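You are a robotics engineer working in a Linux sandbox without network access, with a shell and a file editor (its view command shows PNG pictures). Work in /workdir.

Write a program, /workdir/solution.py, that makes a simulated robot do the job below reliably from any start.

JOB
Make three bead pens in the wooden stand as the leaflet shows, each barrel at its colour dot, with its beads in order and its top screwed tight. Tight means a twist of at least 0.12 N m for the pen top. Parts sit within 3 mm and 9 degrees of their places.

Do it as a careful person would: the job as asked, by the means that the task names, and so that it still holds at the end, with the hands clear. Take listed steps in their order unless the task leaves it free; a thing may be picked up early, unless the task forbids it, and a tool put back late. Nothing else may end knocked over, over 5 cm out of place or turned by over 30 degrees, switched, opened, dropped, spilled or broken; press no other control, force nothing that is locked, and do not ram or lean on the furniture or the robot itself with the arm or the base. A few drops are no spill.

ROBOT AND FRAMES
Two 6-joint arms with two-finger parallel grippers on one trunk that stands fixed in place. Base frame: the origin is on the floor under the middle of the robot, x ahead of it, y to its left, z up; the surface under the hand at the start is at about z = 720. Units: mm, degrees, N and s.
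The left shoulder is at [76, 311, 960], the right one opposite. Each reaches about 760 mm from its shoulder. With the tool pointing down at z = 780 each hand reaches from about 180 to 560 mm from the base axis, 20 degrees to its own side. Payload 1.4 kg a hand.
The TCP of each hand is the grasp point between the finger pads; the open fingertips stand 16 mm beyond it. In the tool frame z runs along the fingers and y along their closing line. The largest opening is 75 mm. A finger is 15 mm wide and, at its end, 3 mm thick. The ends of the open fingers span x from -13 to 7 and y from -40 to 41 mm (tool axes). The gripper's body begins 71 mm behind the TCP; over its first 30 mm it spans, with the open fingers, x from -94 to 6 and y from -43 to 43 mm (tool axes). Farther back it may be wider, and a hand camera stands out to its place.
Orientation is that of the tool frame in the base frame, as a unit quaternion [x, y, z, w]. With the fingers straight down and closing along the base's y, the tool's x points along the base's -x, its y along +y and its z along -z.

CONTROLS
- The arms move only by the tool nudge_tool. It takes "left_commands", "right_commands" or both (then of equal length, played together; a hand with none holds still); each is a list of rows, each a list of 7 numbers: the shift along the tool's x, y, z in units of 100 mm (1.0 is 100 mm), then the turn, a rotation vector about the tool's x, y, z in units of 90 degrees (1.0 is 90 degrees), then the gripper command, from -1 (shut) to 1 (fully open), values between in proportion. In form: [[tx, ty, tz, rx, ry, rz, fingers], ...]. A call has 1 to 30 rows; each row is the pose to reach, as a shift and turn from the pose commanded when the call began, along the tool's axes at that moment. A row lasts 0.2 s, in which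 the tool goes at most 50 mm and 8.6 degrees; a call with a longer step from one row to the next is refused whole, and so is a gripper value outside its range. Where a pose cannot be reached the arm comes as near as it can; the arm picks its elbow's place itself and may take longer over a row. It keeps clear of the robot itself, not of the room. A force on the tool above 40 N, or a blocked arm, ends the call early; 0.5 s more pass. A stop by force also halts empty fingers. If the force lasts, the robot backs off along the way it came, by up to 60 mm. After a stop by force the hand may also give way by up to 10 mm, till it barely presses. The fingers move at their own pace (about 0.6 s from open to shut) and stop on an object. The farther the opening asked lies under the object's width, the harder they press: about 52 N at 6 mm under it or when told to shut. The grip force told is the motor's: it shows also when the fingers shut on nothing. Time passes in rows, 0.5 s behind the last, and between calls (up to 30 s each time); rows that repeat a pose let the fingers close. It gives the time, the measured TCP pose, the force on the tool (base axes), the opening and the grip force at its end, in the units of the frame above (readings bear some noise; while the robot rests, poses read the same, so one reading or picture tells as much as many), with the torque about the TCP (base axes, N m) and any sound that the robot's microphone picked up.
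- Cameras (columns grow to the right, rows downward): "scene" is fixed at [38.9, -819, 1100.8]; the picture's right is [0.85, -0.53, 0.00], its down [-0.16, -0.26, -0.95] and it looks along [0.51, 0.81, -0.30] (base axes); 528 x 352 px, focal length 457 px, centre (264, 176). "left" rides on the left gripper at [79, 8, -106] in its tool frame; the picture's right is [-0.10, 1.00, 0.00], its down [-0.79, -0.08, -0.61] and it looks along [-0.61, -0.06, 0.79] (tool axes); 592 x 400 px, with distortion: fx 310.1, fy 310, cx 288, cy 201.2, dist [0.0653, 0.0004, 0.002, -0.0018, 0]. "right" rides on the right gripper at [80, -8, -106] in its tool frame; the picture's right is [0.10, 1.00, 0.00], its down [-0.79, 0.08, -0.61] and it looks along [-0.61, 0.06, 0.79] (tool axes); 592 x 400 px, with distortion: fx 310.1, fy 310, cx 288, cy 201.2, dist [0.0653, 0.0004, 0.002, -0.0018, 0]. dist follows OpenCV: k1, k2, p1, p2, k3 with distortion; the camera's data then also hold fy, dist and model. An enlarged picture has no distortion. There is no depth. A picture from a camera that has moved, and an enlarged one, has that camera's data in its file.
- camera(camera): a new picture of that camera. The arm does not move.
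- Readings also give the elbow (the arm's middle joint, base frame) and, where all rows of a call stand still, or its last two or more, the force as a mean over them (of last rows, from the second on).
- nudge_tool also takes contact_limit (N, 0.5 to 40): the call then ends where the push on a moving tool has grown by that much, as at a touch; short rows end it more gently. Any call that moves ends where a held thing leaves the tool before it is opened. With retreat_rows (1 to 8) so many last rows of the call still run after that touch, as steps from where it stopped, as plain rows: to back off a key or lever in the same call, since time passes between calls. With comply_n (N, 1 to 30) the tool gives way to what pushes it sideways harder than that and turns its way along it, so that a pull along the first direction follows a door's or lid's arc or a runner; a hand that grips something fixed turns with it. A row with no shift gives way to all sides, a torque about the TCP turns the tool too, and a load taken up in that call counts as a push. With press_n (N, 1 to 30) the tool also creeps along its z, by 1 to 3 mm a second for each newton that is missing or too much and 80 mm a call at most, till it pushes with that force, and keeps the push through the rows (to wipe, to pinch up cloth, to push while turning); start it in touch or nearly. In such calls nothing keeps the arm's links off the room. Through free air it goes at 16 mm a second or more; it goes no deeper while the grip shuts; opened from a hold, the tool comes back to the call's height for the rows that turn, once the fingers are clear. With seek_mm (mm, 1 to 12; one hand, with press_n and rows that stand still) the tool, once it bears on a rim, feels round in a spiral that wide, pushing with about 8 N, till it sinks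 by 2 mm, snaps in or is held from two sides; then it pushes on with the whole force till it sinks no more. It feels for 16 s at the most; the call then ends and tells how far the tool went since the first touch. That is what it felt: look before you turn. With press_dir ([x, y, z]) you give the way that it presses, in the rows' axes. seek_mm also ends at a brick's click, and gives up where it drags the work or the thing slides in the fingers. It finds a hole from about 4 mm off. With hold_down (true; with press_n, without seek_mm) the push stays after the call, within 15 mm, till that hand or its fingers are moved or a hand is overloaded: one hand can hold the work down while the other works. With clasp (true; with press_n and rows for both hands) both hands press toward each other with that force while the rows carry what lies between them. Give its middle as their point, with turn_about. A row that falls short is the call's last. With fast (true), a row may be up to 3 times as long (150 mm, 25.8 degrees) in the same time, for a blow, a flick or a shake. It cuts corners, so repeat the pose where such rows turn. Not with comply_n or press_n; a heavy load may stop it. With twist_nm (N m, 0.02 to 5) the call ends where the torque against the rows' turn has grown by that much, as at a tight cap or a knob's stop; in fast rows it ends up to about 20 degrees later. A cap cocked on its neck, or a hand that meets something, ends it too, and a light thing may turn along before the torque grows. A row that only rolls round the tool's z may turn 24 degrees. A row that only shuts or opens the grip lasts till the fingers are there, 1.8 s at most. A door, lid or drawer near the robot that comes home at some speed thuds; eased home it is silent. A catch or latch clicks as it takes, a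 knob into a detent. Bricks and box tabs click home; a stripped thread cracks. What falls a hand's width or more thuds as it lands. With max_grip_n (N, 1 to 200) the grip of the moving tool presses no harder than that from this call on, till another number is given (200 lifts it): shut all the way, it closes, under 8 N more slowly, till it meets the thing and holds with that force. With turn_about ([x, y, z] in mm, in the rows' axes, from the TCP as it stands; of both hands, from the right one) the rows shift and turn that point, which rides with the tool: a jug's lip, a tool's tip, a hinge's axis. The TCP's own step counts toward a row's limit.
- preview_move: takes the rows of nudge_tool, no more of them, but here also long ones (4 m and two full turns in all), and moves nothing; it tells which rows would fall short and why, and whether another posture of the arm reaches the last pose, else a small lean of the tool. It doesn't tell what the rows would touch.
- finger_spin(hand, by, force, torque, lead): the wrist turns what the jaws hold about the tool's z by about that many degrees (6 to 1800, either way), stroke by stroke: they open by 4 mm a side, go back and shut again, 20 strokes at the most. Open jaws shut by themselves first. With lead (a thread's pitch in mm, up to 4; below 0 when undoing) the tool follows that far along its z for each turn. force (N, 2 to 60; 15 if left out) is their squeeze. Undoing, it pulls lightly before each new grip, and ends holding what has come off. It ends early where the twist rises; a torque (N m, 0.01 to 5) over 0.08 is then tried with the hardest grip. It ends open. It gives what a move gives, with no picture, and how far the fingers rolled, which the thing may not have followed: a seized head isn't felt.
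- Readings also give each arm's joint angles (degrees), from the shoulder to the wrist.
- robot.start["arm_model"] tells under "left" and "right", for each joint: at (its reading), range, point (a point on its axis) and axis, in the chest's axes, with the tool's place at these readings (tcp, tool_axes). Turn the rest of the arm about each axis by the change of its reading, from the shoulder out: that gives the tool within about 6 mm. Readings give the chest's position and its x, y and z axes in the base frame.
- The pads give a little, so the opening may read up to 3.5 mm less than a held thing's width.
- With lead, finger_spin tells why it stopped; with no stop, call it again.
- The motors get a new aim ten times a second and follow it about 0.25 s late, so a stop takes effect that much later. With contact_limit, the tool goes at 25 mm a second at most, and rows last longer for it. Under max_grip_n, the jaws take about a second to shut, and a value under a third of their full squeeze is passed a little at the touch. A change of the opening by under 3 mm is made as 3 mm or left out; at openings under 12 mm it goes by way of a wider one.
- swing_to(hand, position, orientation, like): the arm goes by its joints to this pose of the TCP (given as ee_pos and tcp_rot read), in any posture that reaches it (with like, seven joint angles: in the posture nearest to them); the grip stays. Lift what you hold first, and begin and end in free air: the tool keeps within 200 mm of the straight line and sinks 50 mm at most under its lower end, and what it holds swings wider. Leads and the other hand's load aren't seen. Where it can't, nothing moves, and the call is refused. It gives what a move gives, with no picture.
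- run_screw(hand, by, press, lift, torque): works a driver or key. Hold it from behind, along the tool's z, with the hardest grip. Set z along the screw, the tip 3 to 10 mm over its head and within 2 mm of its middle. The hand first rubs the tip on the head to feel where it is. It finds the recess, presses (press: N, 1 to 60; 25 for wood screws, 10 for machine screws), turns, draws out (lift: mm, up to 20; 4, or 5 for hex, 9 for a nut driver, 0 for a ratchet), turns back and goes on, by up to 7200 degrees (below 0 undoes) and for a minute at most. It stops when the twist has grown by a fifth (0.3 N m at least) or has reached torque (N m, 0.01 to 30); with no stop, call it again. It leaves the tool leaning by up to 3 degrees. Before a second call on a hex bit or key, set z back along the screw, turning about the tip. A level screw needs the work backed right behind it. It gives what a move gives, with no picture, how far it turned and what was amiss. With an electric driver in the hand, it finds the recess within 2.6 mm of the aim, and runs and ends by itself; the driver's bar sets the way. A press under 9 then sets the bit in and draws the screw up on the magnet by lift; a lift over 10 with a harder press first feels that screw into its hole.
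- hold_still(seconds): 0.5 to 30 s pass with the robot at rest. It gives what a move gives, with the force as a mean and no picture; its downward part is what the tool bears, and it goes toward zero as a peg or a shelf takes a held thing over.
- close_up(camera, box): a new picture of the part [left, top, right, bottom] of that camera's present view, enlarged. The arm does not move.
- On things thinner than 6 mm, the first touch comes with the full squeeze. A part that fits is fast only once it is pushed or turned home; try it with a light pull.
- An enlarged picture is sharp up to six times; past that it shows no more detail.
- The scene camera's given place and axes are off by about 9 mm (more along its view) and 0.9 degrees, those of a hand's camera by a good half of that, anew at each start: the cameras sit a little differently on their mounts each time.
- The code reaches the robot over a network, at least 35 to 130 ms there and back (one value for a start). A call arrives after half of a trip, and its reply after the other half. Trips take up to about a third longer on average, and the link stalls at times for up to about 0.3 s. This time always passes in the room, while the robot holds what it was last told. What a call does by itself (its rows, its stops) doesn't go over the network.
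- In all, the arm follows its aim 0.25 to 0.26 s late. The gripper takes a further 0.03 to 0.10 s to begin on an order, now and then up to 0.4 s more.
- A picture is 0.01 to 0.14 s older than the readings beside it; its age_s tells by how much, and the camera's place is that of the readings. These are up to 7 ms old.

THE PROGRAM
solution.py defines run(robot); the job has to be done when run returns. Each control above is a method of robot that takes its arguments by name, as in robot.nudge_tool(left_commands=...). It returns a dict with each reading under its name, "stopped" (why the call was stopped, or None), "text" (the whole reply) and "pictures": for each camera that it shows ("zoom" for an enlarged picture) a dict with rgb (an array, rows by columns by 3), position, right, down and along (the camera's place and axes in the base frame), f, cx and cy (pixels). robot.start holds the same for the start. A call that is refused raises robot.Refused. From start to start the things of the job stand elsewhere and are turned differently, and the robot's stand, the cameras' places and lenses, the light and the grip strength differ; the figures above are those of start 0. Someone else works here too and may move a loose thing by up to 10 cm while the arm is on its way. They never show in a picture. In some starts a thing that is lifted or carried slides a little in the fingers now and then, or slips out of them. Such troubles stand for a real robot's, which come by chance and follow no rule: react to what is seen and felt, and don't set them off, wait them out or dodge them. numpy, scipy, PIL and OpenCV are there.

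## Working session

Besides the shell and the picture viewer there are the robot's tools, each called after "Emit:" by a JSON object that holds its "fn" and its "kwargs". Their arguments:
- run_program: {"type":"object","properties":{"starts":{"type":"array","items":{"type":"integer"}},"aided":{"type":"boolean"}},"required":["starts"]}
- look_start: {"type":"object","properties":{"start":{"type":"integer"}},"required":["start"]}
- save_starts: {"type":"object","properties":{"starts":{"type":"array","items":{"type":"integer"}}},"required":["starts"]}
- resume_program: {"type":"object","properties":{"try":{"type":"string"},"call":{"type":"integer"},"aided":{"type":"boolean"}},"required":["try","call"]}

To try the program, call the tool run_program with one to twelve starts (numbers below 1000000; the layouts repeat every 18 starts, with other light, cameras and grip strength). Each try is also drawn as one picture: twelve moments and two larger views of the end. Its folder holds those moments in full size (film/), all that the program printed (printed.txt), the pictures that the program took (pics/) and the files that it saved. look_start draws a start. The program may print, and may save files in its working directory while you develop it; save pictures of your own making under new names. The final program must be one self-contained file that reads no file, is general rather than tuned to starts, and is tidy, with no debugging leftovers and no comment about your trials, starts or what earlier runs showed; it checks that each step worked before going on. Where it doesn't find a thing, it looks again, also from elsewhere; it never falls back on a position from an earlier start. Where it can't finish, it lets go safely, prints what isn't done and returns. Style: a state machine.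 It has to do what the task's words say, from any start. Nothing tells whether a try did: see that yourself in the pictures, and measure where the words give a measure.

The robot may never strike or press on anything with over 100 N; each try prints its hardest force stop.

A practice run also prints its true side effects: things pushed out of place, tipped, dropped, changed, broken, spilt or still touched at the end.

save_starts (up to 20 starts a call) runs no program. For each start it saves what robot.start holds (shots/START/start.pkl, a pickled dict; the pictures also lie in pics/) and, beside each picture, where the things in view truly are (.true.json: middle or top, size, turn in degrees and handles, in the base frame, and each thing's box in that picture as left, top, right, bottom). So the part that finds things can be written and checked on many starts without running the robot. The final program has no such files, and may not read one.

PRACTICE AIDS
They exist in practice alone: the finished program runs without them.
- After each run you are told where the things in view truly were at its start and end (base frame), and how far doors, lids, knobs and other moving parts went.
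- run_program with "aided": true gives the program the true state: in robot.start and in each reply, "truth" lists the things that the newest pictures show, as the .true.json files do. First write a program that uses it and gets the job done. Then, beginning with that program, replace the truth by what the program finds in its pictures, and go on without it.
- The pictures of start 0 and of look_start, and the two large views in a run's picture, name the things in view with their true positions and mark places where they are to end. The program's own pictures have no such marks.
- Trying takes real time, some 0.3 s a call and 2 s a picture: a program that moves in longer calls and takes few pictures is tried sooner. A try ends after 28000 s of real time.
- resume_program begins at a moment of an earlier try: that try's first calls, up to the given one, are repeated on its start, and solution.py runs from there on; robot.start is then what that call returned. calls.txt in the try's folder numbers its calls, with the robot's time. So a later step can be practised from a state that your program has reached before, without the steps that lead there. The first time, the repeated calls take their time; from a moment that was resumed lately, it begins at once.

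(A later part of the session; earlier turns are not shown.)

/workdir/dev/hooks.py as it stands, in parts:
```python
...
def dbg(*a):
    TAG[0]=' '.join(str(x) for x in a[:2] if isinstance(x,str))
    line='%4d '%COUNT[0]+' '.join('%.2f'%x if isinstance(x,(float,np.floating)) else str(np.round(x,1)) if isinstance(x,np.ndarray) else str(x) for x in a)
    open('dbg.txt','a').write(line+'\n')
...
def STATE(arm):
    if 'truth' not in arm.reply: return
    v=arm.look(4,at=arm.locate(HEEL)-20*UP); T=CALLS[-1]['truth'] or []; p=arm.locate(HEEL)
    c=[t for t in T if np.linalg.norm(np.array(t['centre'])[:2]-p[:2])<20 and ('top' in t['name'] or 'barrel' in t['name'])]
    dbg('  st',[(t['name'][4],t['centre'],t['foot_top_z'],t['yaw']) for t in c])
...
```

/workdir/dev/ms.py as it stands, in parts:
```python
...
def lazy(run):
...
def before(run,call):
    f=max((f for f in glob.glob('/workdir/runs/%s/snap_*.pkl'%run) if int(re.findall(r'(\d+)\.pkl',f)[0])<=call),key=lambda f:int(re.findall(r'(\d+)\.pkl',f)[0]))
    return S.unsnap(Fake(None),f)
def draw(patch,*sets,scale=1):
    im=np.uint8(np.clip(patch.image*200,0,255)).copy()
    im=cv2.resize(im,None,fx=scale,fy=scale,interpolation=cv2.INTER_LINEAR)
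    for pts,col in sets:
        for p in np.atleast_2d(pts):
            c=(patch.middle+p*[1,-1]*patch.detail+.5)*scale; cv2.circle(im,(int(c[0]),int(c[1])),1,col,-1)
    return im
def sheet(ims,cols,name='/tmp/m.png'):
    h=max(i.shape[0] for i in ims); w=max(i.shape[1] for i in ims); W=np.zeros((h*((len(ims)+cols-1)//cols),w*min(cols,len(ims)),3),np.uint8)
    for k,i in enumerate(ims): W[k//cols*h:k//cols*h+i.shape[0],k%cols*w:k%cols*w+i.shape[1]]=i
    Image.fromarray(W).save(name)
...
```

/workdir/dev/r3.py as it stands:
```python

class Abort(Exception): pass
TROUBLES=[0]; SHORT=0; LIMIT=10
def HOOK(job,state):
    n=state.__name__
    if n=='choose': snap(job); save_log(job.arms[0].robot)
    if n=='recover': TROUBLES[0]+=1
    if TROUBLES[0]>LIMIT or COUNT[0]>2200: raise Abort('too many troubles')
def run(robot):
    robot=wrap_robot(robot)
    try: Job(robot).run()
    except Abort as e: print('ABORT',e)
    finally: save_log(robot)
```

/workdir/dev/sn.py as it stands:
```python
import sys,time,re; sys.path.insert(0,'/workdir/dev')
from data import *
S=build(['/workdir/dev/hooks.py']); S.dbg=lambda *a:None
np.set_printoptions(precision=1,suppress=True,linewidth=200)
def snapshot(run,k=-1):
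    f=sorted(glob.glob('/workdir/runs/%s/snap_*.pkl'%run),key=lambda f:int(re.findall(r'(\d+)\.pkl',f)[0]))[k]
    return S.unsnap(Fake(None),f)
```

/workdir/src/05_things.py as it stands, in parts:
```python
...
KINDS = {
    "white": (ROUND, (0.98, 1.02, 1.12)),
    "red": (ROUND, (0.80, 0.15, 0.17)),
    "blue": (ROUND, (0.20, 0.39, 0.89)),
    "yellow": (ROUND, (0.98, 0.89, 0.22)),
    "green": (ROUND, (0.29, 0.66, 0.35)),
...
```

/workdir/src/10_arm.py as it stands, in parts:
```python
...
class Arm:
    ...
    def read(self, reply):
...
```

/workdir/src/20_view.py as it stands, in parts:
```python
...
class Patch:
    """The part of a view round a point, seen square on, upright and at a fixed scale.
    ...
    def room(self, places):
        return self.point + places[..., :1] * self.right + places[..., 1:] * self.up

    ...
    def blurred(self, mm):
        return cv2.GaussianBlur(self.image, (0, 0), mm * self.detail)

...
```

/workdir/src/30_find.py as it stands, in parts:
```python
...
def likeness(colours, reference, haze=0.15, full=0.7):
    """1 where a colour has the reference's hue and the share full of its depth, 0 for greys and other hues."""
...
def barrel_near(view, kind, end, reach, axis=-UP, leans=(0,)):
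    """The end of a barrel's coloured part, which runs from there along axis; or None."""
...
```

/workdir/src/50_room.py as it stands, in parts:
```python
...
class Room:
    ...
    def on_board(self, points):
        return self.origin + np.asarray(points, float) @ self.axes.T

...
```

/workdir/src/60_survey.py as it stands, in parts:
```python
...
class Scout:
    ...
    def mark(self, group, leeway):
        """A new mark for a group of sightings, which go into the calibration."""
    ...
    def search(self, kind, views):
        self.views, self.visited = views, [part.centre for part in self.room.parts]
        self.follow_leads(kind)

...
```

View /tmp/m.png

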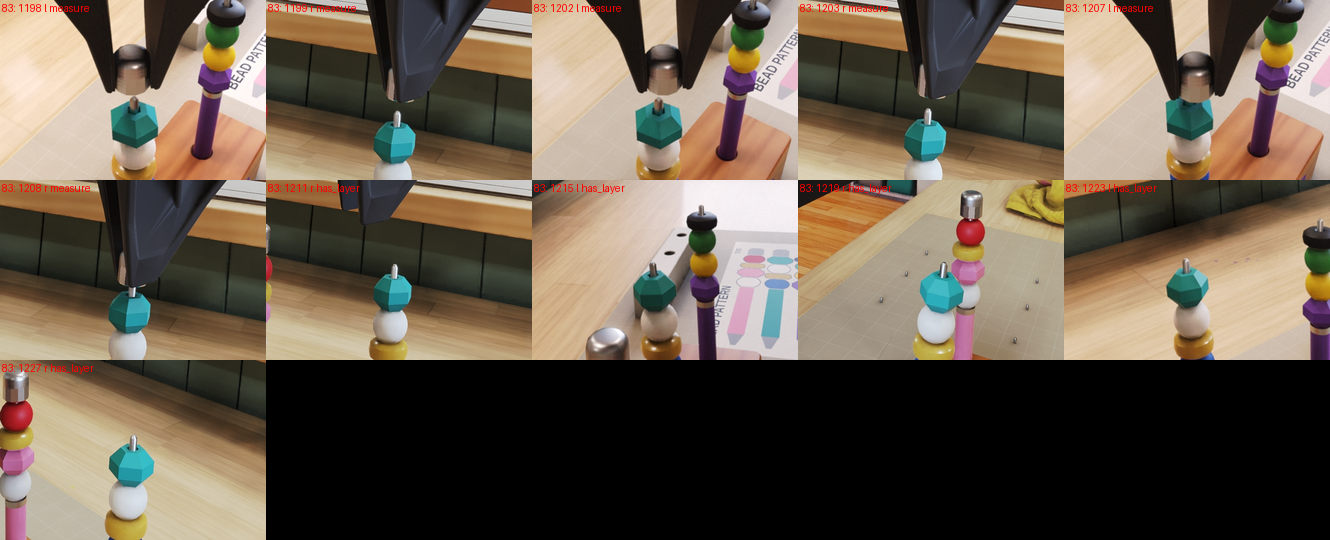

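```bash
cd /workdir; cat > dev/dp.py <<'E'
import re,glob,sys,numpy as np
R={'top':[],'bead':[]}
for d in sorted(glob.glob('runs/%s'%sys.argv[1])):
    D=open(d+'/dbg.txt').read().split('\n'); kind=None; pre=None
    for i,l in enumerate(D):
        if ' STATE place' in l: kind=l.split()[4]
        if ' sunk' in l and kind!='barrel':
            pre=[x for x in D[:i] if 'measure' in x][-1]
            post=[x for x in D[i:i+10] if 'measure' in x]
            if not post: continue
            rel=lambda x:np.array(re.search(r'rel \[(.*?)\]',x)[1].split(),float)
            nxt=[x for x in D[i:i+25] if 'TROUBLE' in x or 'STATE choose' in x][:1]
            R['top' if kind=='top' else 'bead'].append((rel(post[0])[2],d[-2:],l.split()[0],kind,l.split()[2],rel(pre),rel(post[0]),l[l.index('['):],'BAD' if nxt and 'TROUBLE' in nxt[0] else ''))
for k,v in R.items():
    v.sort(key=lambda x:-x[0]); print(k,len(v),np.percentile([x[0] for x in v],[10,50,90]))
    for x in v[:14]: print('  ',*x[1:])
E
python3 dev/dp.py '039_*'
```

```text
top 27 [-4.3  -4.   -3.52]
   73 811 top False [-0.   0.   4.4] [-2.7  2.1 -0.3] [-3.3  2.3  3. ] BAD
   83 1206 top False [ 1.3 -0.8  5.2] [ 0.8  0.4 -1.6] [-2.8  3.3  4.2] BAD
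   72 1016 top False [0.9 0.4 4.2] [ 0.3  0.2 -3.4] [-4.9 -2.   1.9] 
   86 1233 top False [1.1 1.  4.8] [-0.2 -0.3 -3.6] [-1.7 -0.8  2.9] 
   88 1062 top False [0.7 0.6 6.3] [-0.3  0.2 -3.6] [-5.5 -0.9  1.5] 
   80 853 top False [ 0.7 -0.8  4.4] [ 0.2  0.2 -3.7] [-4.1  2.3  3.3] 
   76 807 top True [ 0.9 -0.7  5. ] [-0.5  0.9 -3.8] [-1.8  0.2  1.7] 
   87 1120 top True [1.  0.6 6.5] [ 0.   0.7 -3.8] [-3.1 -2.9  0.8] 
   81 837 top True [ 0.9 -0.8  5.2] [ 0.4 -0.5 -3.9] [-5.7  3.1  0.2] 
   72 869 top True [ 0.3 -0.4  3.1] [-0.4  0.2 -4. ] [-0.9  0.8  1.2] 
   72 920 top True [0.7 1.2 5.4] [-0.3  0.4 -4. ] [-4.3 -3.   0.7] 
   73 880 top False [ 0.3 -0.8  5.5] [-1.1  0.4 -4. ] [-1.4  1.4  1. ] 
   76 907 top True [0.5 0.3 5.9] [-0.6  0.2 -4. ] [-0.6 -2.1  4.6] 
   81 914 top True [1.5 0.8 5. ] [-0. -0. -4.] [-2.6 -3.5  0. ] 
bead 119 [-13.54 -11.7   -9.8 ]
   75 290 white False [ 0.3 -0.5  4.8] [-0.7  0.7  0.2] [-2.2  2.9  5.7] BAD
   80 623 red False [ 0.9 -0.4  4.4] [ 7.6 -0.1 -0.4] [-4.   1.3  7.2] BAD
   80 601 red False [ 1.2 -0.3  5.2] [10.  -6.8 -0.9] [-2.5  0.5  6.1] BAD
   75 261 white False [ 1.4 -0.5  6.6] [ 1.2  1.  -5.6] [-2.5  1.4  4.9] BAD
   76 310 purple True [ 0.1 -0.1  4.7] [ 0.2  0.2 -9.3] [-2.7  1.9  0.8] 
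   83 909 red True [ 0.4 -0.5  4.4] [-0.8  0.5 -9.3] [0.  0.8 0.7] 
   87 416 pink True [0.4 0.1 4.9] [ 0.1  0.6 -9.3] [-0.8 -0.1  0.9] 
   73 255 blue True [ 0.3 -0.4  4.9] [ 0.   0.4 -9.5] [-2.6  2.5  0.1] 
   76 679 red True [ 0.9 -0.2  4.3] [ 0.   0.9 -9.7] [-1.  -0.5  0.2] 
   78 310 purple True [ 0.6 -0.9  5.4] [-0.   0.8 -9.7] [-2.9  1.   0.2] 
   81 291 blue True [ 0.7 -0.   5. ] [-0.3 -0.1 -9.7] [-4.7  1.6  0.1] 
   81 697 teal True [ 1.1 -0.3  3.6] [ 0.6  0.2 -9.8] [-2.8  1.6  0.1] 
   88 865 white True [ 0.1 -0.4  4. ] [-0.4  0.7 -9.8] [-1.2  1.1  1.8] 
   76 221 white True [ 0.5 -0.3  3.9] [ 0.3  0.6 -9.9] [-1.6  0.7  1.8] 
```

```bash
cd /workdir/dev; cat > t1.py <<'E'
from ms import *
ims=[]
for run,n in (('039_start85',108),('039_start85',117),('039_start85',135),('038_start70',1266)):
    L,V,view=lazy(run); j=before(run,n); v=view(n); print([(b.kind,b.mark.at) for b in j.room.barrels], j.room.on_board(S.RACK), v.tag)
    b=[b for b in j.room.barrels if b.kind=='pink']; at=b[0].mark.at if b else j.room.pens[0].neck
    for full in (0.7,0.3):
        S.FULL[0]=full; s=S.barrel_near(v,'pink',at,14); print(s and s.score)
    patch=S.Patch(v,at,(30,48),4.0); ims.append(draw(patch,(np.zeros(2),(255,0,0))))
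    like=S.likeness(patch.blurred(0.2),S.KINDS['pink'][1],0.05,0.3); ims.append(np.uint8(np.dstack([like]*3)*255))
sheet(ims,4)
E
python3 t1.py
```

```text
[('teal', array([ 453.3, -119.6,  805. ])), ('purple', array([ 452.9, -169.9,  805.5]))] [ 453.5 -168.8  726. ] take_barrel
None
None
[('teal', array([ 452.3, -120. ,  805.5])), ('purple', array([ 452.4, -170. ,  805.7]))] [ 453.5 -168.8  726. ] take_barrel
None
None
[('teal', array([ 452.5, -120.1,  805.7])), ('purple', array([ 452.6, -170. ,  805.8]))] [ 453.5 -168.8  726. ] take_barrel
None
None
[] [ 576.6 -380.3  726. ] hold_barrel
None
None
```

View /tmp/m.png

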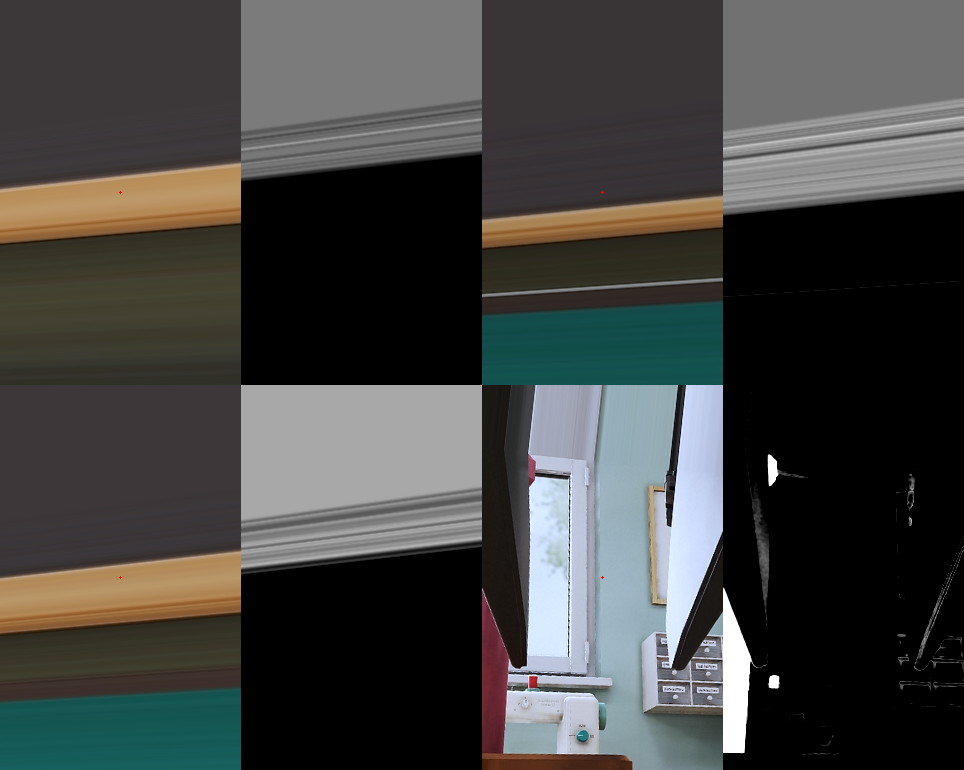

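```bash
cd /workdir/dev; sed -i "s/,('038_start70',1266)//; s/at=b\[0\].mark.at if b else j.room.pens\[0\].neck/at=np.array([453,-220,805.])/" t1.py; python3 t1.py
```

```text
[('teal', array([ 453.3, -119.6,  805. ])), ('purple', array([ 452.9, -169.9,  805.5]))] [ 453.5 -168.8  726. ] take_barrel
None
None
[('teal', array([ 452.3, -120. ,  805.5])), ('purple', array([ 452.4, -170. ,  805.7]))] [ 453.5 -168.8  726. ] take_barrel
None
0.6175355
[('teal', array([ 452.5, -120.1,  805.7])), ('purple', array([ 452.6, -170. ,  805.8]))] [ 453.5 -168.8  726. ] take_barrel
0.58636576
0.6727599
```

View /tmp/m.png

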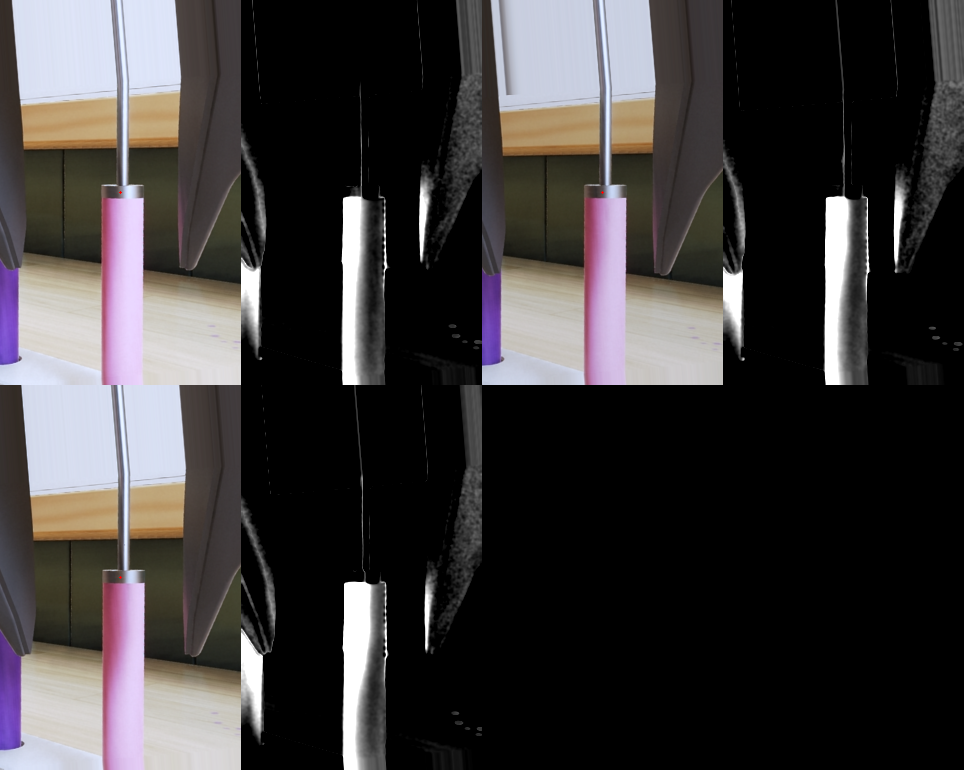

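```bash
cd /workdir; wc -l src/*.py dev/hooks.py dev/r3.py; cat src/00_head.py src/05_things.py src/10_arm.py
```

```text
    75 src/00_head.py
   121 src/05_things.py
   402 src/10_arm.py
   188 src/20_view.py
   307 src/30_find.py
    81 src/40_calibrate.py
   239 src/50_room.py
   214 src/55_grips.py
   302 src/60_survey.py
   471 src/70_work.py
   199 src/80_job.py
    84 dev/hooks.py
    13 dev/r3.py
  2696 total
"""Makes three bead pens in the wooden stand, in the order of the leaflet.

Units are mm and degrees, in the robot's base frame.
"""
import itertools
import re
from collections import Counter
from dataclasses import dataclass, field
from functools import cached_property

import cv2
import numpy as np
from scipy.spatial import cKDTree
from scipy.spatial.transform import Rotation

UP = np.array([0.0, 0.0, 1.0])


class Trouble(Exception):
    """A step did not work; the state machine decides what follows."""


def unit(v):
    return v / np.linalg.norm(v, axis=-1, keepdims=True)


def wrap(angle, period=360.0):
    return (angle + period / 2) % period - period / 2


def heading(v):
    return np.degrees(np.arctan2(v[..., 1], v[..., 0]))


def level(angle):
    """The level unit vector with this heading."""
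    a = np.radians(angle)
    return np.stack([np.cos(a), np.sin(a), np.zeros_like(a)], axis=-1)


def turn(axis, angle):
    """Rotation matrices about one unit axis, for one angle or many."""
    x, y, z = axis
    cross = np.array([[0, -z, y], [z, 0, -x], [-y, x, 0]])
    a = np.radians(np.asarray(angle, float))[..., None, None]
    return np.eye(3) + np.sin(a) * cross + (1 - np.cos(a)) * (cross @ cross)


def spin(rotvec):
    return Rotation.from_rotvec(rotvec, degrees=True).as_matrix()


def rotvec(matrix):
    return Rotation.from_matrix(matrix).as_rotvec(degrees=True)


def frame(axis):
    """The least turn that takes the upright to this axis."""
    hinge = np.cross(UP, axis) + [1e-9, 0, 0]
    return turn(unit(hinge), np.degrees(np.arccos(np.clip(axis[2], -1, 1))))


def circle(radius, z=0.0, count=24, start=0.0):
    return radius * level(start + np.arange(count) * 360 / count) + z * UP


def attitude(yaw, tilt):
    """Tool axes with level jaws and the fingers leaning from straight down toward the heading yaw."""
    return turn(UP, yaw) @ turn((0, -1, 0), tilt) @ np.diag([-1.0, 1.0, -1.0])


def yaw_and_tilt(axes):
    yaw = heading(axes[:, 1]) - 90
    return wrap(yaw), np.degrees(np.arctan2(axes[:, 2] @ level(yaw), -axes[2, 2]))


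# ---------------------------------------------------------------- the things of the job

TABLE_Z = 720.0
MAT_Z = 726.0
BENCH = np.array([[140.0, -640.0], [760.0, 640.0]])


@dataclass(frozen=True)
class Shape:
    """A part with its axis along z: the profile lists (radius, height above its middle)."""
    width: float
    height: float
    profile: tuple
    sides: int = 24

    def hull(self, facing=0.0):
        return np.vstack([circle(r, z, self.sides, facing + 180 / self.sides) for r, z in self.profile])

    @property
    def mouth(self):
        """How far from the middle the bore begins."""
        return self.height / 2 - 0.7


def mirrored(*profile):
    return tuple((r, side * z) for r, z in profile for side in (1, -1))


ROUND = Shape(16.0, 14.0, mirrored((8, 0), (7.7, 2.1), (6.9, 4.0), (5.6, 5.7), (3.9, 7)))
FACETED = Shape(16.0, 14.0, mirrored((9.1, 2.5), (5.2, 7)), 6)
FLAT = Shape(18.0, 8.0, mirrored((8.9, 2.0), (8.0, 2.9), (4.5, 4.1)))
CAP = Shape(12.0, 14.0, ((6.0, -7), (6.0, 4.5), (5.5, 5.8), (3.8, 6.6)), 12)
BORE = 1.9

# Shape and colour (relative to the mat) of each kind of loose part.
KINDS = {
    "white": (ROUND, (0.98, 1.02, 1.12)),
    "red": (ROUND, (0.80, 0.15, 0.17)),
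    "blue": (ROUND, (0.20, 0.39, 0.89)),
    "yellow": (ROUND, (0.98, 0.89, 0.22)),
    "green": (ROUND, (0.29, 0.66, 0.35)),
    "pink": (FACETED, (0.99, 0.62, 0.86)),
    "teal": (FACETED, (0.16, 0.60, 0.65)),
    "purple": (FACETED, (0.52, 0.29, 0.84)),
    "gold": (FLAT, (0.99, 0.90, 0.46)),
    "black": (FLAT, (0.21, 0.21, 0.24)),
    "top": (CAP, (0.85, 0.83, 0.86)),
}

# What goes on each barrel, from the bottom up.
LEAFLET = {
    "pink": ("white", "pink", "gold", "red", "top"),
    "teal": ("blue", "gold", "white", "teal", "top"),
    "purple": ("purple", "yellow", "green", "black", "top"),
}

STAND_TOP_Z = 766.0
RACK_TOP_Z = 750.0
SOCKET_FLOOR_Z = 732.0
SOCKET_RADIUS = 5.25
SOCKET_PITCH = 70.0
DOT_FROM_SOCKET = np.array([-27.0, 0.0, -15.0])
BARREL_RADIUS = 5.0
BARREL_LENGTH = 84.0
ROD_RADIUS = 1.5
ROD_LENGTH = 56.0
COLLAR = 4.0
NIB = 14.0

# Corners of what is fixed round the stand: x and y from its middle, z from the floor.
MAT = np.array([[-160, -419, TABLE_Z - 50], [116, 419, MAT_Z]])
TABLE = np.array([[-208, -900, TABLE_Z - 50], [400, 900, TABLE_Z]])
FIXTURES = np.array([
    [[-28, -106, MAT_Z], [28, 106, STAND_TOP_Z]],
    [[-35, -112, MAT_Z], [35, 112, MAT_Z + 10]],
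    [[64, -347, MAT_Z], [96, -193, RACK_TOP_Z]],
    [[-90, 480, TABLE_Z], [170, 720, TABLE_Z + 110]],
    [[215, -900, TABLE_Z], [600, 900, TABLE_Z + 380]],
])
RACK = np.array([80.0, -270.0, MAT_Z])
PINS = np.array([(x, y, MAT_Z) for x in (-110, -50, 10) for y in (190, 245, 300)])

# The slab that the arms stand on, and how far from it the robot wants its readings to stay.
PLATE = np.array([[-194, -424, 809], [155, 424, 855]])
PLATE_MARGIN = 11.0

# A finger in the tool's frame: the rear corner of its tip, and (z, x of its front edge, thickness) up to its root.
FINGERTIP = np.array([6.0, 1.4, 16.0])
HEEL = FINGERTIP * [1, 0, 1]
TIP_WIDTH = 11.0
FINGER = ((16, -5, 3), (12, -9, 4), (7, -14, 5.5), (0, -21, 7), (-7, -28, 9.5), (-14, -35, 13), (-21, -42, 16.5),
          (-29, -51, 20), (-36, -61, 23), (-44, -78, 27), (-51, -92, 29), (-62, -92, 29))

# The corners of a finger's last stretch, with y from its pad: first those of its tip.
FINGER_END = np.array([(6, 0, 16), (-6.5, 0, 16), (6, 3.5, 16), (-4.5, 3.5, 16),
                       (6, 0, -8), (-27.7, 0, -8), (6.5, 5.5, -8), (-27.5, 5.5, -8)])

# How far a held part may be from where it is thought to be, along its own camera's line of sight.
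DEPTH_DOUBT = 2.5

# How far under its neck a barrel is carried.
BARREL_GRIP = 15.0

# Where between the pads a barrel is held still, and at which tilt and height.
HOLD_POINT = np.array([1.0, 0.0, 12.0])
HOLD_TILT = 71.0
HOLD_Z = 786.0

# How far below a top's middle the fingers reach when they turn it, and how wide they open to go back.
TURN_RISE = 5.0
TURN_OPENING = 21.0

# The twist that makes a top tight (N m), and by how much the last strokes together have to exceed it.
TIGHT = 0.12
EXCESS = 0.13

# How far a top sinks in a turn, how far it is turned at most, and how long a stroke is once the grip may slip.
THREAD_PITCH = 0.5
MOST_TURN = 2400.0
SHORT_STROKE = 45.0

# ---------------------------------------------------------------- arms

JOINTS = [0, 1, 3, 4, 5, 6]
BACKLASH = np.array([0.15, 0.04, 0.03, 0.03, 0.07, 0.05])
FRICTION_LAG = np.array([0.40, 1.20, 0.70, 0.85, 0.70, 0.70])
PULSE_LIMIT = np.array([0.0, 0.55, 0.45, 0.55, 0.55, 0.55])
FULL_OPENING = 75.0
STRETCHED = 68.0


class Chain:
    """Kinematics of one arm; every method takes one set of joint angles or many."""

    def __init__(self, model, chest, chest_axes):
        self.zero = np.array(model["at"])[JOINTS]
        self.limits = np.array(model["range"])[JOINTS]
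        self.points = chest + np.array(model["point"])[JOINTS] @ chest_axes
        self.axes = unit(np.array(model["axis"])[JOINTS] @ chest_axes)
        self.tcp = chest + np.array(model["tcp"]) @ chest_axes
        self.tool = Rotation.from_matrix((np.array(model["tool_axes"]) @ chest_axes).T).as_matrix()
        self.base = self.points[0] * [1, 1, 0]

    def links(self, q):
        rot, shift = np.broadcast_to(np.eye(3), q.shape[:-1] + (3, 3)), 0.0
        axes, points = [], []
        for j in range(6):
            axes.append(rot @ self.axes[j])
            points.append(rot @ self.points[j] + shift)
            rot = rot @ turn(self.axes[j], q[..., j] - self.zero[j])
            shift = points[j] - rot @ self.points[j]
        return rot @ self.tcp + shift, rot @ self.tool, np.stack(axes, -2), np.stack(points, -2)

    def pose(self, q):
        return self.links(q)[:2]

    def jacobian(self, q, point=np.zeros(3)):
        """Shift (mm) of a point of the tool and turn (degrees) of the tool per degree of each joint."""
        p, rot, axes, points = self.links(q)
        arms = (p + rot @ point)[..., None, :] - points
        return np.concatenate([np.radians(np.cross(axes, arms)), axes], -1).swapaxes(-1, -2)

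    def load(self, q):
        """Rough torque of gravity on each joint, N m."""
        p, rot, axes, points = self.links(q)
        masses = [(1, 1.2, points[..., 1:3, :].mean(-2)), (2, 1.0, points[..., 2:4, :].mean(-2)),
                  (3, 0.45, points[..., 4, :]), (5, 1.0, p + rot @ [-35.0, 0.0, -110.0])]
        return sum((np.arange(6) <= last) * (axes * np.cross(at[..., None, :] - points, -UP)).sum(-1) * kg
                   for last, kg, at in masses) * 9.81e-3

    def solve(self, p, rot):
        """Elbow-up joint angles for tool poses, and by how much they miss."""
        p, rot = np.asarray(p, float), np.asarray(rot, float)
        shape = np.broadcast_shapes(p.shape[:-1], rot.shape[:-2])
        q = np.broadcast_to([0.0, 25.0, 95.0, 30.0, 90.0, 0.0], shape + (6,)).copy()
        q[..., 0] = self.axes[0, 2] * heading(p - 120 * rot[..., 2] - self.base)
        weight = np.array([1, 1, 1, 4, 4, 4.0])
        for _ in range(40):
            at, axes = self.pose(q)
            twist = rotvec((rot @ axes.swapaxes(-1, -2)).reshape(-1, 3, 3)).reshape(shape + (3,))
            miss = np.concatenate([p - at, twist], -1) * weight
            if np.abs(miss).max() < 0.01:
                break
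            jac = self.jacobian(q) * weight[:, None]
            normal = jac.swapaxes(-1, -2) @ jac + 0.02 * np.eye(6)
            step = np.linalg.solve(normal, jac.swapaxes(-1, -2) @ miss[..., None])[..., 0]
            step *= 25 / np.maximum(np.abs(step).max(-1, keepdims=True), 25)
            q = np.clip(q + step, self.limits[:, 0], self.limits[:, 1])
        return q, np.linalg.norm(miss, axis=-1)


class Arm:
    """One arm with its gripper, driven joint by joint so that friction and sag can be made up for.

    q are the joint readings, aim the commanded joint angles, and errors the
    calibrated differences between the readings and the true arm. A wary arm
    asks before each move how far the robot would let it go.
    """

    # Joint offsets, joint flex, tool shift, camera shift, camera turn.
    USUAL_ERRORS = np.r_[np.zeros(6), 0, 0.04, 0.04, 0.3, 0.3, 0, np.zeros(9)]
    ERROR_SPREAD = np.r_[[0.7, 0.8, 1.0, 2.0, 2.0, 2.5], [1e-3, 0.05, 0.05, 0.4, 0.6, 1e-3],
                         [0.8] * 3, [6.0] * 3, [0.8] * 3]

    def __init__(self, robot, side):
        self.robot, self.side = robot, side
        self.sign = 1 if side == "left" else -1
        start = robot.start
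        self.chain = Chain(start["arm_model"][side], np.array(start["chest position"]),
                           np.array(start["chest axes"]))
        picture, tool = start["pictures"][side], Rotation.from_quat(start[side + "_tcp_rot"]).as_matrix()
        self.lens = {key: picture[key] for key in ("f", "cx", "cy")}
        self.frame_size = np.array(picture["rgb"].shape[1::-1])
        self.mount_at = tool.T @ (picture["position"] - np.array(start[side + "_ee_pos"]))
        self.mount_axes = tool.T @ camera_axes(picture)
        self.white = np.array([205.0, 197.0, 185.0])
        self.errors = self.USUAL_ERRORS.copy()
        self.lag = np.array([-FRICTION_LAG, FRICTION_LAG])
        self.kick = np.zeros((2, 6))
        self.slack = np.zeros(6)
        self.q = self.chain.zero.copy()
        self.aim = self.q.copy()
        self.in_step = self.creeping = self.wary = False
        self.read(start)
        self.opening = self.width

    # ---- readings

    def read(self, reply):
        self.reply = reply
        self.width = reply[self.side + "_grip_width"]
        self.squeeze = reply[self.side + "_grip_force"]
        self.force = np.array(reply[self.side + "_force"])
        self.torque = np.array(reply[self.side + "_ft_torque"])
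        angles = np.array(reply[self.side + "_joint angles"])[JOINTS]
        axes = Rotation.from_quat(reply[self.side + "_tcp_rot"]).as_matrix()
        self.note(self.fit_joints(angles, np.array(reply[self.side + "_ee_pos"]), axes))

    def fit_joints(self, angles, p, axes, leeway=0.04):
        """The joint angles that agree best with their own readings and with that of the tool's pose."""
        at, rot = self.chain.pose(angles)
        design = np.vstack([self.chain.jacobian(angles) / 0.06, np.eye(6) / leeway])
        miss = np.r_[p - at, rotvec(axes @ rot.T), np.zeros(6)] / 0.06
        return angles + np.linalg.lstsq(design, miss, rcond=None)[0]

    def note(self, q):
        self.slack = np.clip(self.slack + q - self.q, -BACKLASH, BACKLASH)
        self.q = q

    def bend(self, q, errors=None):
        errors = self.errors if errors is None else errors
        return errors[:6] + errors[6:12] * self.chain.load(q)

    def true_pose(self, q, errors=None):
        errors = self.errors if errors is None else errors
        p, rot = self.chain.pose(q + self.bend(q, errors))
        return p + rot @ errors[12:15], rot

    def camera_pose(self, q, errors=None):
        errors = self.errors if errors is None else errors
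        p, rot = self.true_pose(q, errors)
        return p + rot @ (self.mount_at + errors[15:18]), rot @ self.mount_axes @ spin(errors[18:21])

    def pose(self):
        return self.true_pose(self.q - self.slack)

    @property
    def yaw(self):
        return yaw_and_tilt(self.pose()[1])[0]

    def locate(self, point):
        p, rot = self.pose()
        return p + rot @ point

    def joints_for(self, p, rot):
        q, miss = self.chain.solve(p - rot @ self.errors[12:15], rot)
        return q - self.bend(q), miss

    # ---- commands

    def rows(self, aims):
        p0, rot0 = self.chain.pose(self.aim)
        p, rot = self.chain.pose(np.asarray(aims))
        jaws = np.full(len(p), np.clip(2 * self.opening / FULL_OPENING - 1, -1, 1))
        return np.c_[(p - p0) @ rot0 / 100, rotvec(rot0.T @ rot) / 90, jaws].tolist()

    def resync(self):
        """Makes the commanded pose known; where the robot refuses that, it is a guess until the next time."""
        self.aim = self.q + self.lag.mean(0)
        p, rot = self.chain.pose(self.aim)
        try:
            self.read(self.robot.swing_to(hand=self.side, position=p.tolist(),
                                          orientation=Rotation.from_matrix(rot).as_quat().tolist(),
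                                          like=np.insert(self.aim, 2, 0).tolist()))
            self.in_step = True
        except self.robot.Refused:
            self.in_step = False

    def allowed(self, aims):
        """How many of these aims the robot would reach before it holds the arm back."""
        text = self.robot.preview_move(**{self.side + "_commands": self.rows(aims)})["text"]
        short = re.search(r"fall short: row (\d+)", text)
        return int(short[1]) - 1 if short else len(aims)

    def play(self, aims, **options):
        """Runs the joint aims as rows; tells whether all of them were reached."""
        aims = np.clip(aims, self.chain.limits[:, 0] + 0.2, self.chain.limits[:, 1] - 0.2)
        rows, last = [], self.aim
        for aim in aims:
            (p0, p1), (rot0, rot1) = self.chain.pose(np.array([last, aim]))
            count = int(max(np.linalg.norm(p1 - p0) / 45, np.linalg.norm(rotvec(rot0.T @ rot1)) / 7.8)) + 1
            rows += [last + (aim - last) * k / count for k in range(1, count + 1)]
            last = aim
        for first in range(0, len(rows), 30):
            batch = rows[first:first + 30]
            count = self.allowed(batch) if self.wary else len(batch)
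            whole = count == len(batch)
            if not whole:
                batch = batch[:min(count, 28)] + [([self.aim] + batch)[count]] * 2
            reply = self.robot.nudge_tool(**{self.side + "_commands": self.rows(batch)}, **options)
            self.aim = batch[-1]
            self.read(reply)
            if reply["stopped"] or "out of reach" in reply["text"]:
                self.resync()
                return False
            if not whole:
                return False
        return True

    def rest(self):
        """Lets the arm come to rest after a longer move, and reads where it has got to."""
        if self.creeping:
            self.read(self.robot.hold_still(seconds=0.5))
            self.creeping = False

    def follow(self, path, opening=None, **options):
        """Follows a joint path, leading each joint by its friction lag; the fingers go to opening first."""
        aims, at, way = [], self.q.copy(), np.zeros(6)
        if opening is not None:
            self.opening, aims = opening, [self.aim] * 2
        for q in path:
            moves = np.abs(q - at) > 0.2
            way = np.where(moves, np.sign(q - at), way)
            at = np.where(moves, q, at)
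            aims.append(q + self.lead(way))
        before, self.creeping = self.q, True
        if not self.play(aims + [aims[-1]] * 2, **options):
            return False
        for j in np.flatnonzero(way):
            if len(path) < 3 or abs(path[-1][j] - path[-3][j]) > 0.3:
                if abs(self.q[j] - before[j]) > 0.3:
                    self.learn(j, way[j], self.aim[j] - self.q[j], 0.4)
                    self.slack[j] = way[j] * BACKLASH[j]
        return True

    def lead(self, way):
        return self.lag.mean(0) + way * (self.lag[1] - self.lag[0]) / 2

    def learn(self, j, way, lag, rate):
        change = rate * np.clip(lag - self.lag[int(way > 0), j], -0.8, 0.8)
        self.lag[int(way > 0), j] += change
        self.lag[int(way < 0), j] += change / 2
        middle, half = self.lag[:, j].mean(), np.ptp(self.lag[:, j]) / 2
        self.lag[:, j] = middle + np.array([-1, 1]) * np.clip(half, 0.5 * FRICTION_LAG[j], 1.7 * FRICTION_LAG[j])

    def resting_aim(self):
        """The nearest aim at which no joint is about to slip."""
        middle, half = self.lag.mean(0), (self.lag[1] - self.lag[0]) / 2
        return self.q + middle + np.clip(self.aim - self.q - middle, -0.3 * half, 0.3 * half)

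    def trim(self, step):
        """Turns joints by small steps: a short pulse makes a stuck joint slip only a little."""
        way, before = np.sign(step), self.q
        side = (way > 0).astype(int), np.arange(6)
        rest, edge = self.resting_aim(), self.q + self.lead(way)
        large = np.abs(step) > PULSE_LIMIT
        small = (way != 0) & ~large
        pulse = rest + (edge + way * self.kick[side] + step - rest) / 0.62
        held = np.where(large, edge + step - 0.08 * way * FRICTION_LAG, rest)
        after = np.where(large, edge + step - 0.4 * way * FRICTION_LAG, rest + step / 2)
        aims = [held] * (3 * large.any()) + [np.where(small, pulse, held), after, after]
        if not self.play(aims):
            return False
        moved = (self.q - before) * way
        for j in np.flatnonzero(large):
            self.learn(j, way[j], held[j] - self.q[j], 0.5)
        short = np.where(moved < 0.04, 0.18, np.clip(0.6 * (np.abs(step) - moved), -0.25, 0.1))
        self.kick[side] = np.clip(self.kick[side] + small * short, -0.6, 0.8)
        for j in np.flatnonzero((way == 0) & (np.abs(self.q - before) > 0.12)):
            self.lag[:, j] -= np.clip(self.q[j] - before[j], -0.25, 0.25)
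        return True

    def settle(self, goal, axes, point=np.zeros(3), way=UP, across=0.6, along=1.0, tries=14):
        """Brings a point of the tool to goal, within one tolerance along way and one across it."""
        scale = np.eye(6) / 2.5
        scale[:3, :3] = np.outer(way, way) / along + (np.eye(3) - np.outer(way, way)) / across
        effort = np.array([5.0, 2.5, 2.5, 0.8, 0.6, 1.0])
        least = np.array([0.25, 0.08, 0.12, 0.04, 0.04, 0.4])
        for _ in range(tries):
            p, rot = self.pose()
            miss = scale @ np.r_[goal - p - rot @ point, rotvec(axes @ rot.T)]
            rise = miss[:3] @ way
            if max(np.linalg.norm(miss[:3] - rise * way), abs(rise), np.abs(miss[3:]).max() / 1.3) < 1:
                return True
            jac = scale @ self.chain.jacobian(self.q, point)
            free = np.ones(6, bool)
            while True:
                step = np.linalg.solve((jac * free).T @ (jac * free) + np.diag(0.1 * effort ** 2),
                                       (jac * free).T @ miss)
                worth = np.where(free, np.abs(step) / least, np.inf)
                if worth.min() > 1 or free.sum() == 1:
                    break
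                free[worth.argmin()] = False
            if not self.trim(step + np.sign(step) * BACKLASH - free * self.slack):
                return False
        return False

    def arc(self, point, q=None):
        """How a point of the tool moves when the shoulder alone lowers it by 1 mm."""
        way = self.chain.jacobian(self.q if q is None else q, point)[:3, 1]
        return way / -way[2]

    def dip(self, depth, point, pace=2.5, again=False):
        """Lowers a point of the tool by the shoulder alone, so that no other joint slips; tells how far it went."""
        shoulder, height = np.arange(6) == 1, self.locate(point)[2]
        step = shoulder * depth / -self.chain.jacobian(self.q, point)[2, 1]
        edge = np.where(shoulder, self.q + self.lead(np.sign(step)), self.resting_aim())
        if self.q[2] < STRETCHED:
            edge[2] = self.q[2] - 0.25 * np.sign(depth)
        edge = self.aim if again else edge
        shares = np.linspace(0, 1, int(abs(depth) / pace) + 2)[1:]
        self.play([edge + share * step for share in np.r_[shares, 1.0]])
        return height - self.locate(point)[2]

    def hover(self, goal, rot, point, height, across, along=2.5):
        """Brings a point of the tool to where a dip by height will take it to goal."""
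        arc = self.arc(point, self.joints_for(goal - rot @ point, rot)[0])
        gate = goal - height * arc
        if np.linalg.norm(self.locate(point) - gate) > 8:
            self.go((gate - rot @ point, *yaw_and_tilt(rot)), pace=6)
        return self.settle(gate, rot, point, unit(arc), across, along)

    def sink(self, depth, point, patience=3):
        """Dips by depth even if the shoulder starts late; tells whether nothing stopped it."""
        gone = self.dip(depth, point, pace=2.0)
        while gone < depth - 0.8 and patience:
            step = self.dip(3.0, point, again=True)
            gone, patience = gone + step, patience - (step < 1.2)
        return patience > 0

    def touch_down(self, point, z):
        """Sinks a point of the tool to a height, and on from there until something stops it."""
        self.dip(max(self.locate(point)[2] - z, 0.5), point, pace=2.0)
        stalls = 0
        while stalls < (1 if self.force[2] > 3.5 else 3) and self.locate(point)[2] > z - 12:
            stalls = stalls + 1 if self.dip(3.0, point, again=True) < 1.2 else 0

    def route(self, stops, pace=25.0):
        """Joint path through (position, yaw, tilt) stops, curving round the arm's base, and its misses."""
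        def polar(p, yaw, tilt):
            out = p - self.chain.base
            return np.array([np.hypot(*out[:2]), heading(out), p[2], wrap(yaw - heading(out)), tilt])

        p, rot = self.pose()
        last, knots = polar(p, *yaw_and_tilt(rot)), []
        for stop in stops:
            knot = polar(*stop)
            change = knot - last
            length = np.linalg.norm([change[0], np.radians(change[1]) * knot[0], change[2]])
            count = int(max(length / pace, np.hypot(change[1] + change[3], change[4]) / 5.5)) + 1
            knots += [last + change * k / count for k in range(1, count + 1)]
            last = knot
        radius, azimuth, z, yaw, tilt = np.array(knots).T
        points = self.chain.base + radius[:, None] * level(azimuth) + z[:, None] * UP
        return self.joints_for(points, attitude(azimuth + yaw, tilt))

    def go(self, *stops, pace=25.0, **options):
        return self.follow(self.route(stops, pace)[0], **options)

    def shift(self, step, pace=10.0):
        p, rot = self.pose()
        return self.go((p + step, *yaw_and_tilt(rot)), pace=pace)

    def pivot(self, centre, point, yaw, tilt, **options):
        """Turns the tool about the upright through centre, where a point of it stays; gives how far it may turn."""
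        start = self.yaw
        sweep = wrap(yaw - start)
        rot = attitude(start + np.linspace(0, sweep, int(abs(sweep) / 7) + 2)[1:], tilt)
        whole = self.follow(self.joints_for(centre - rot @ point, rot)[0], **options)
        return yaw if whole else self.yaw - 3 * np.sign(sweep)

    def grip(self, opening, **options):
        self.opening = opening
        return self.play([self.resting_aim()] * 3, **options)

    def twist(self, centre):
        """The torque on the tool about the upright through centre, N m."""
        return self.torque[2] + np.cross(self.pose()[0] - centre, self.force)[2] / 1000

    # ---- pictures

    def look(self, zoom=1.0, at=None, centre=None):
        """A picture without distortion, enlarged round a point of the room or a pixel of the full view."""
        self.rest()
        half = self.frame_size / zoom / 2
        if at is not None:
            p, axes = self.camera_pose(self.q - self.slack)
            local = (at - p) @ axes
            centre = [self.lens["cx"], self.lens["cy"]] + self.lens["f"] * local[:2] / max(local[2], 1.0)
        centre = np.clip(half if centre is None else centre, half, self.frame_size - half)
        box = np.rint(np.r_[centre - half, centre + half]).astype(int).tolist()
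        picture = self.robot.close_up(camera=self.side, box=box)["pictures"]["zoom"]
        rot = camera_axes(picture) @ self.mount_axes.T
        crept = self.fit_joints(self.q, picture["position"] - rot @ self.mount_at, rot, 0.5)
        if np.abs(crept - self.q).max() > 0.1:
            self.note(crept)
        return View(self, self.q - self.slack, picture)


def camera_axes(picture):
    return Rotation.from_matrix(np.c_[picture["right"], picture["down"], picture["along"]]).as_matrix()
```

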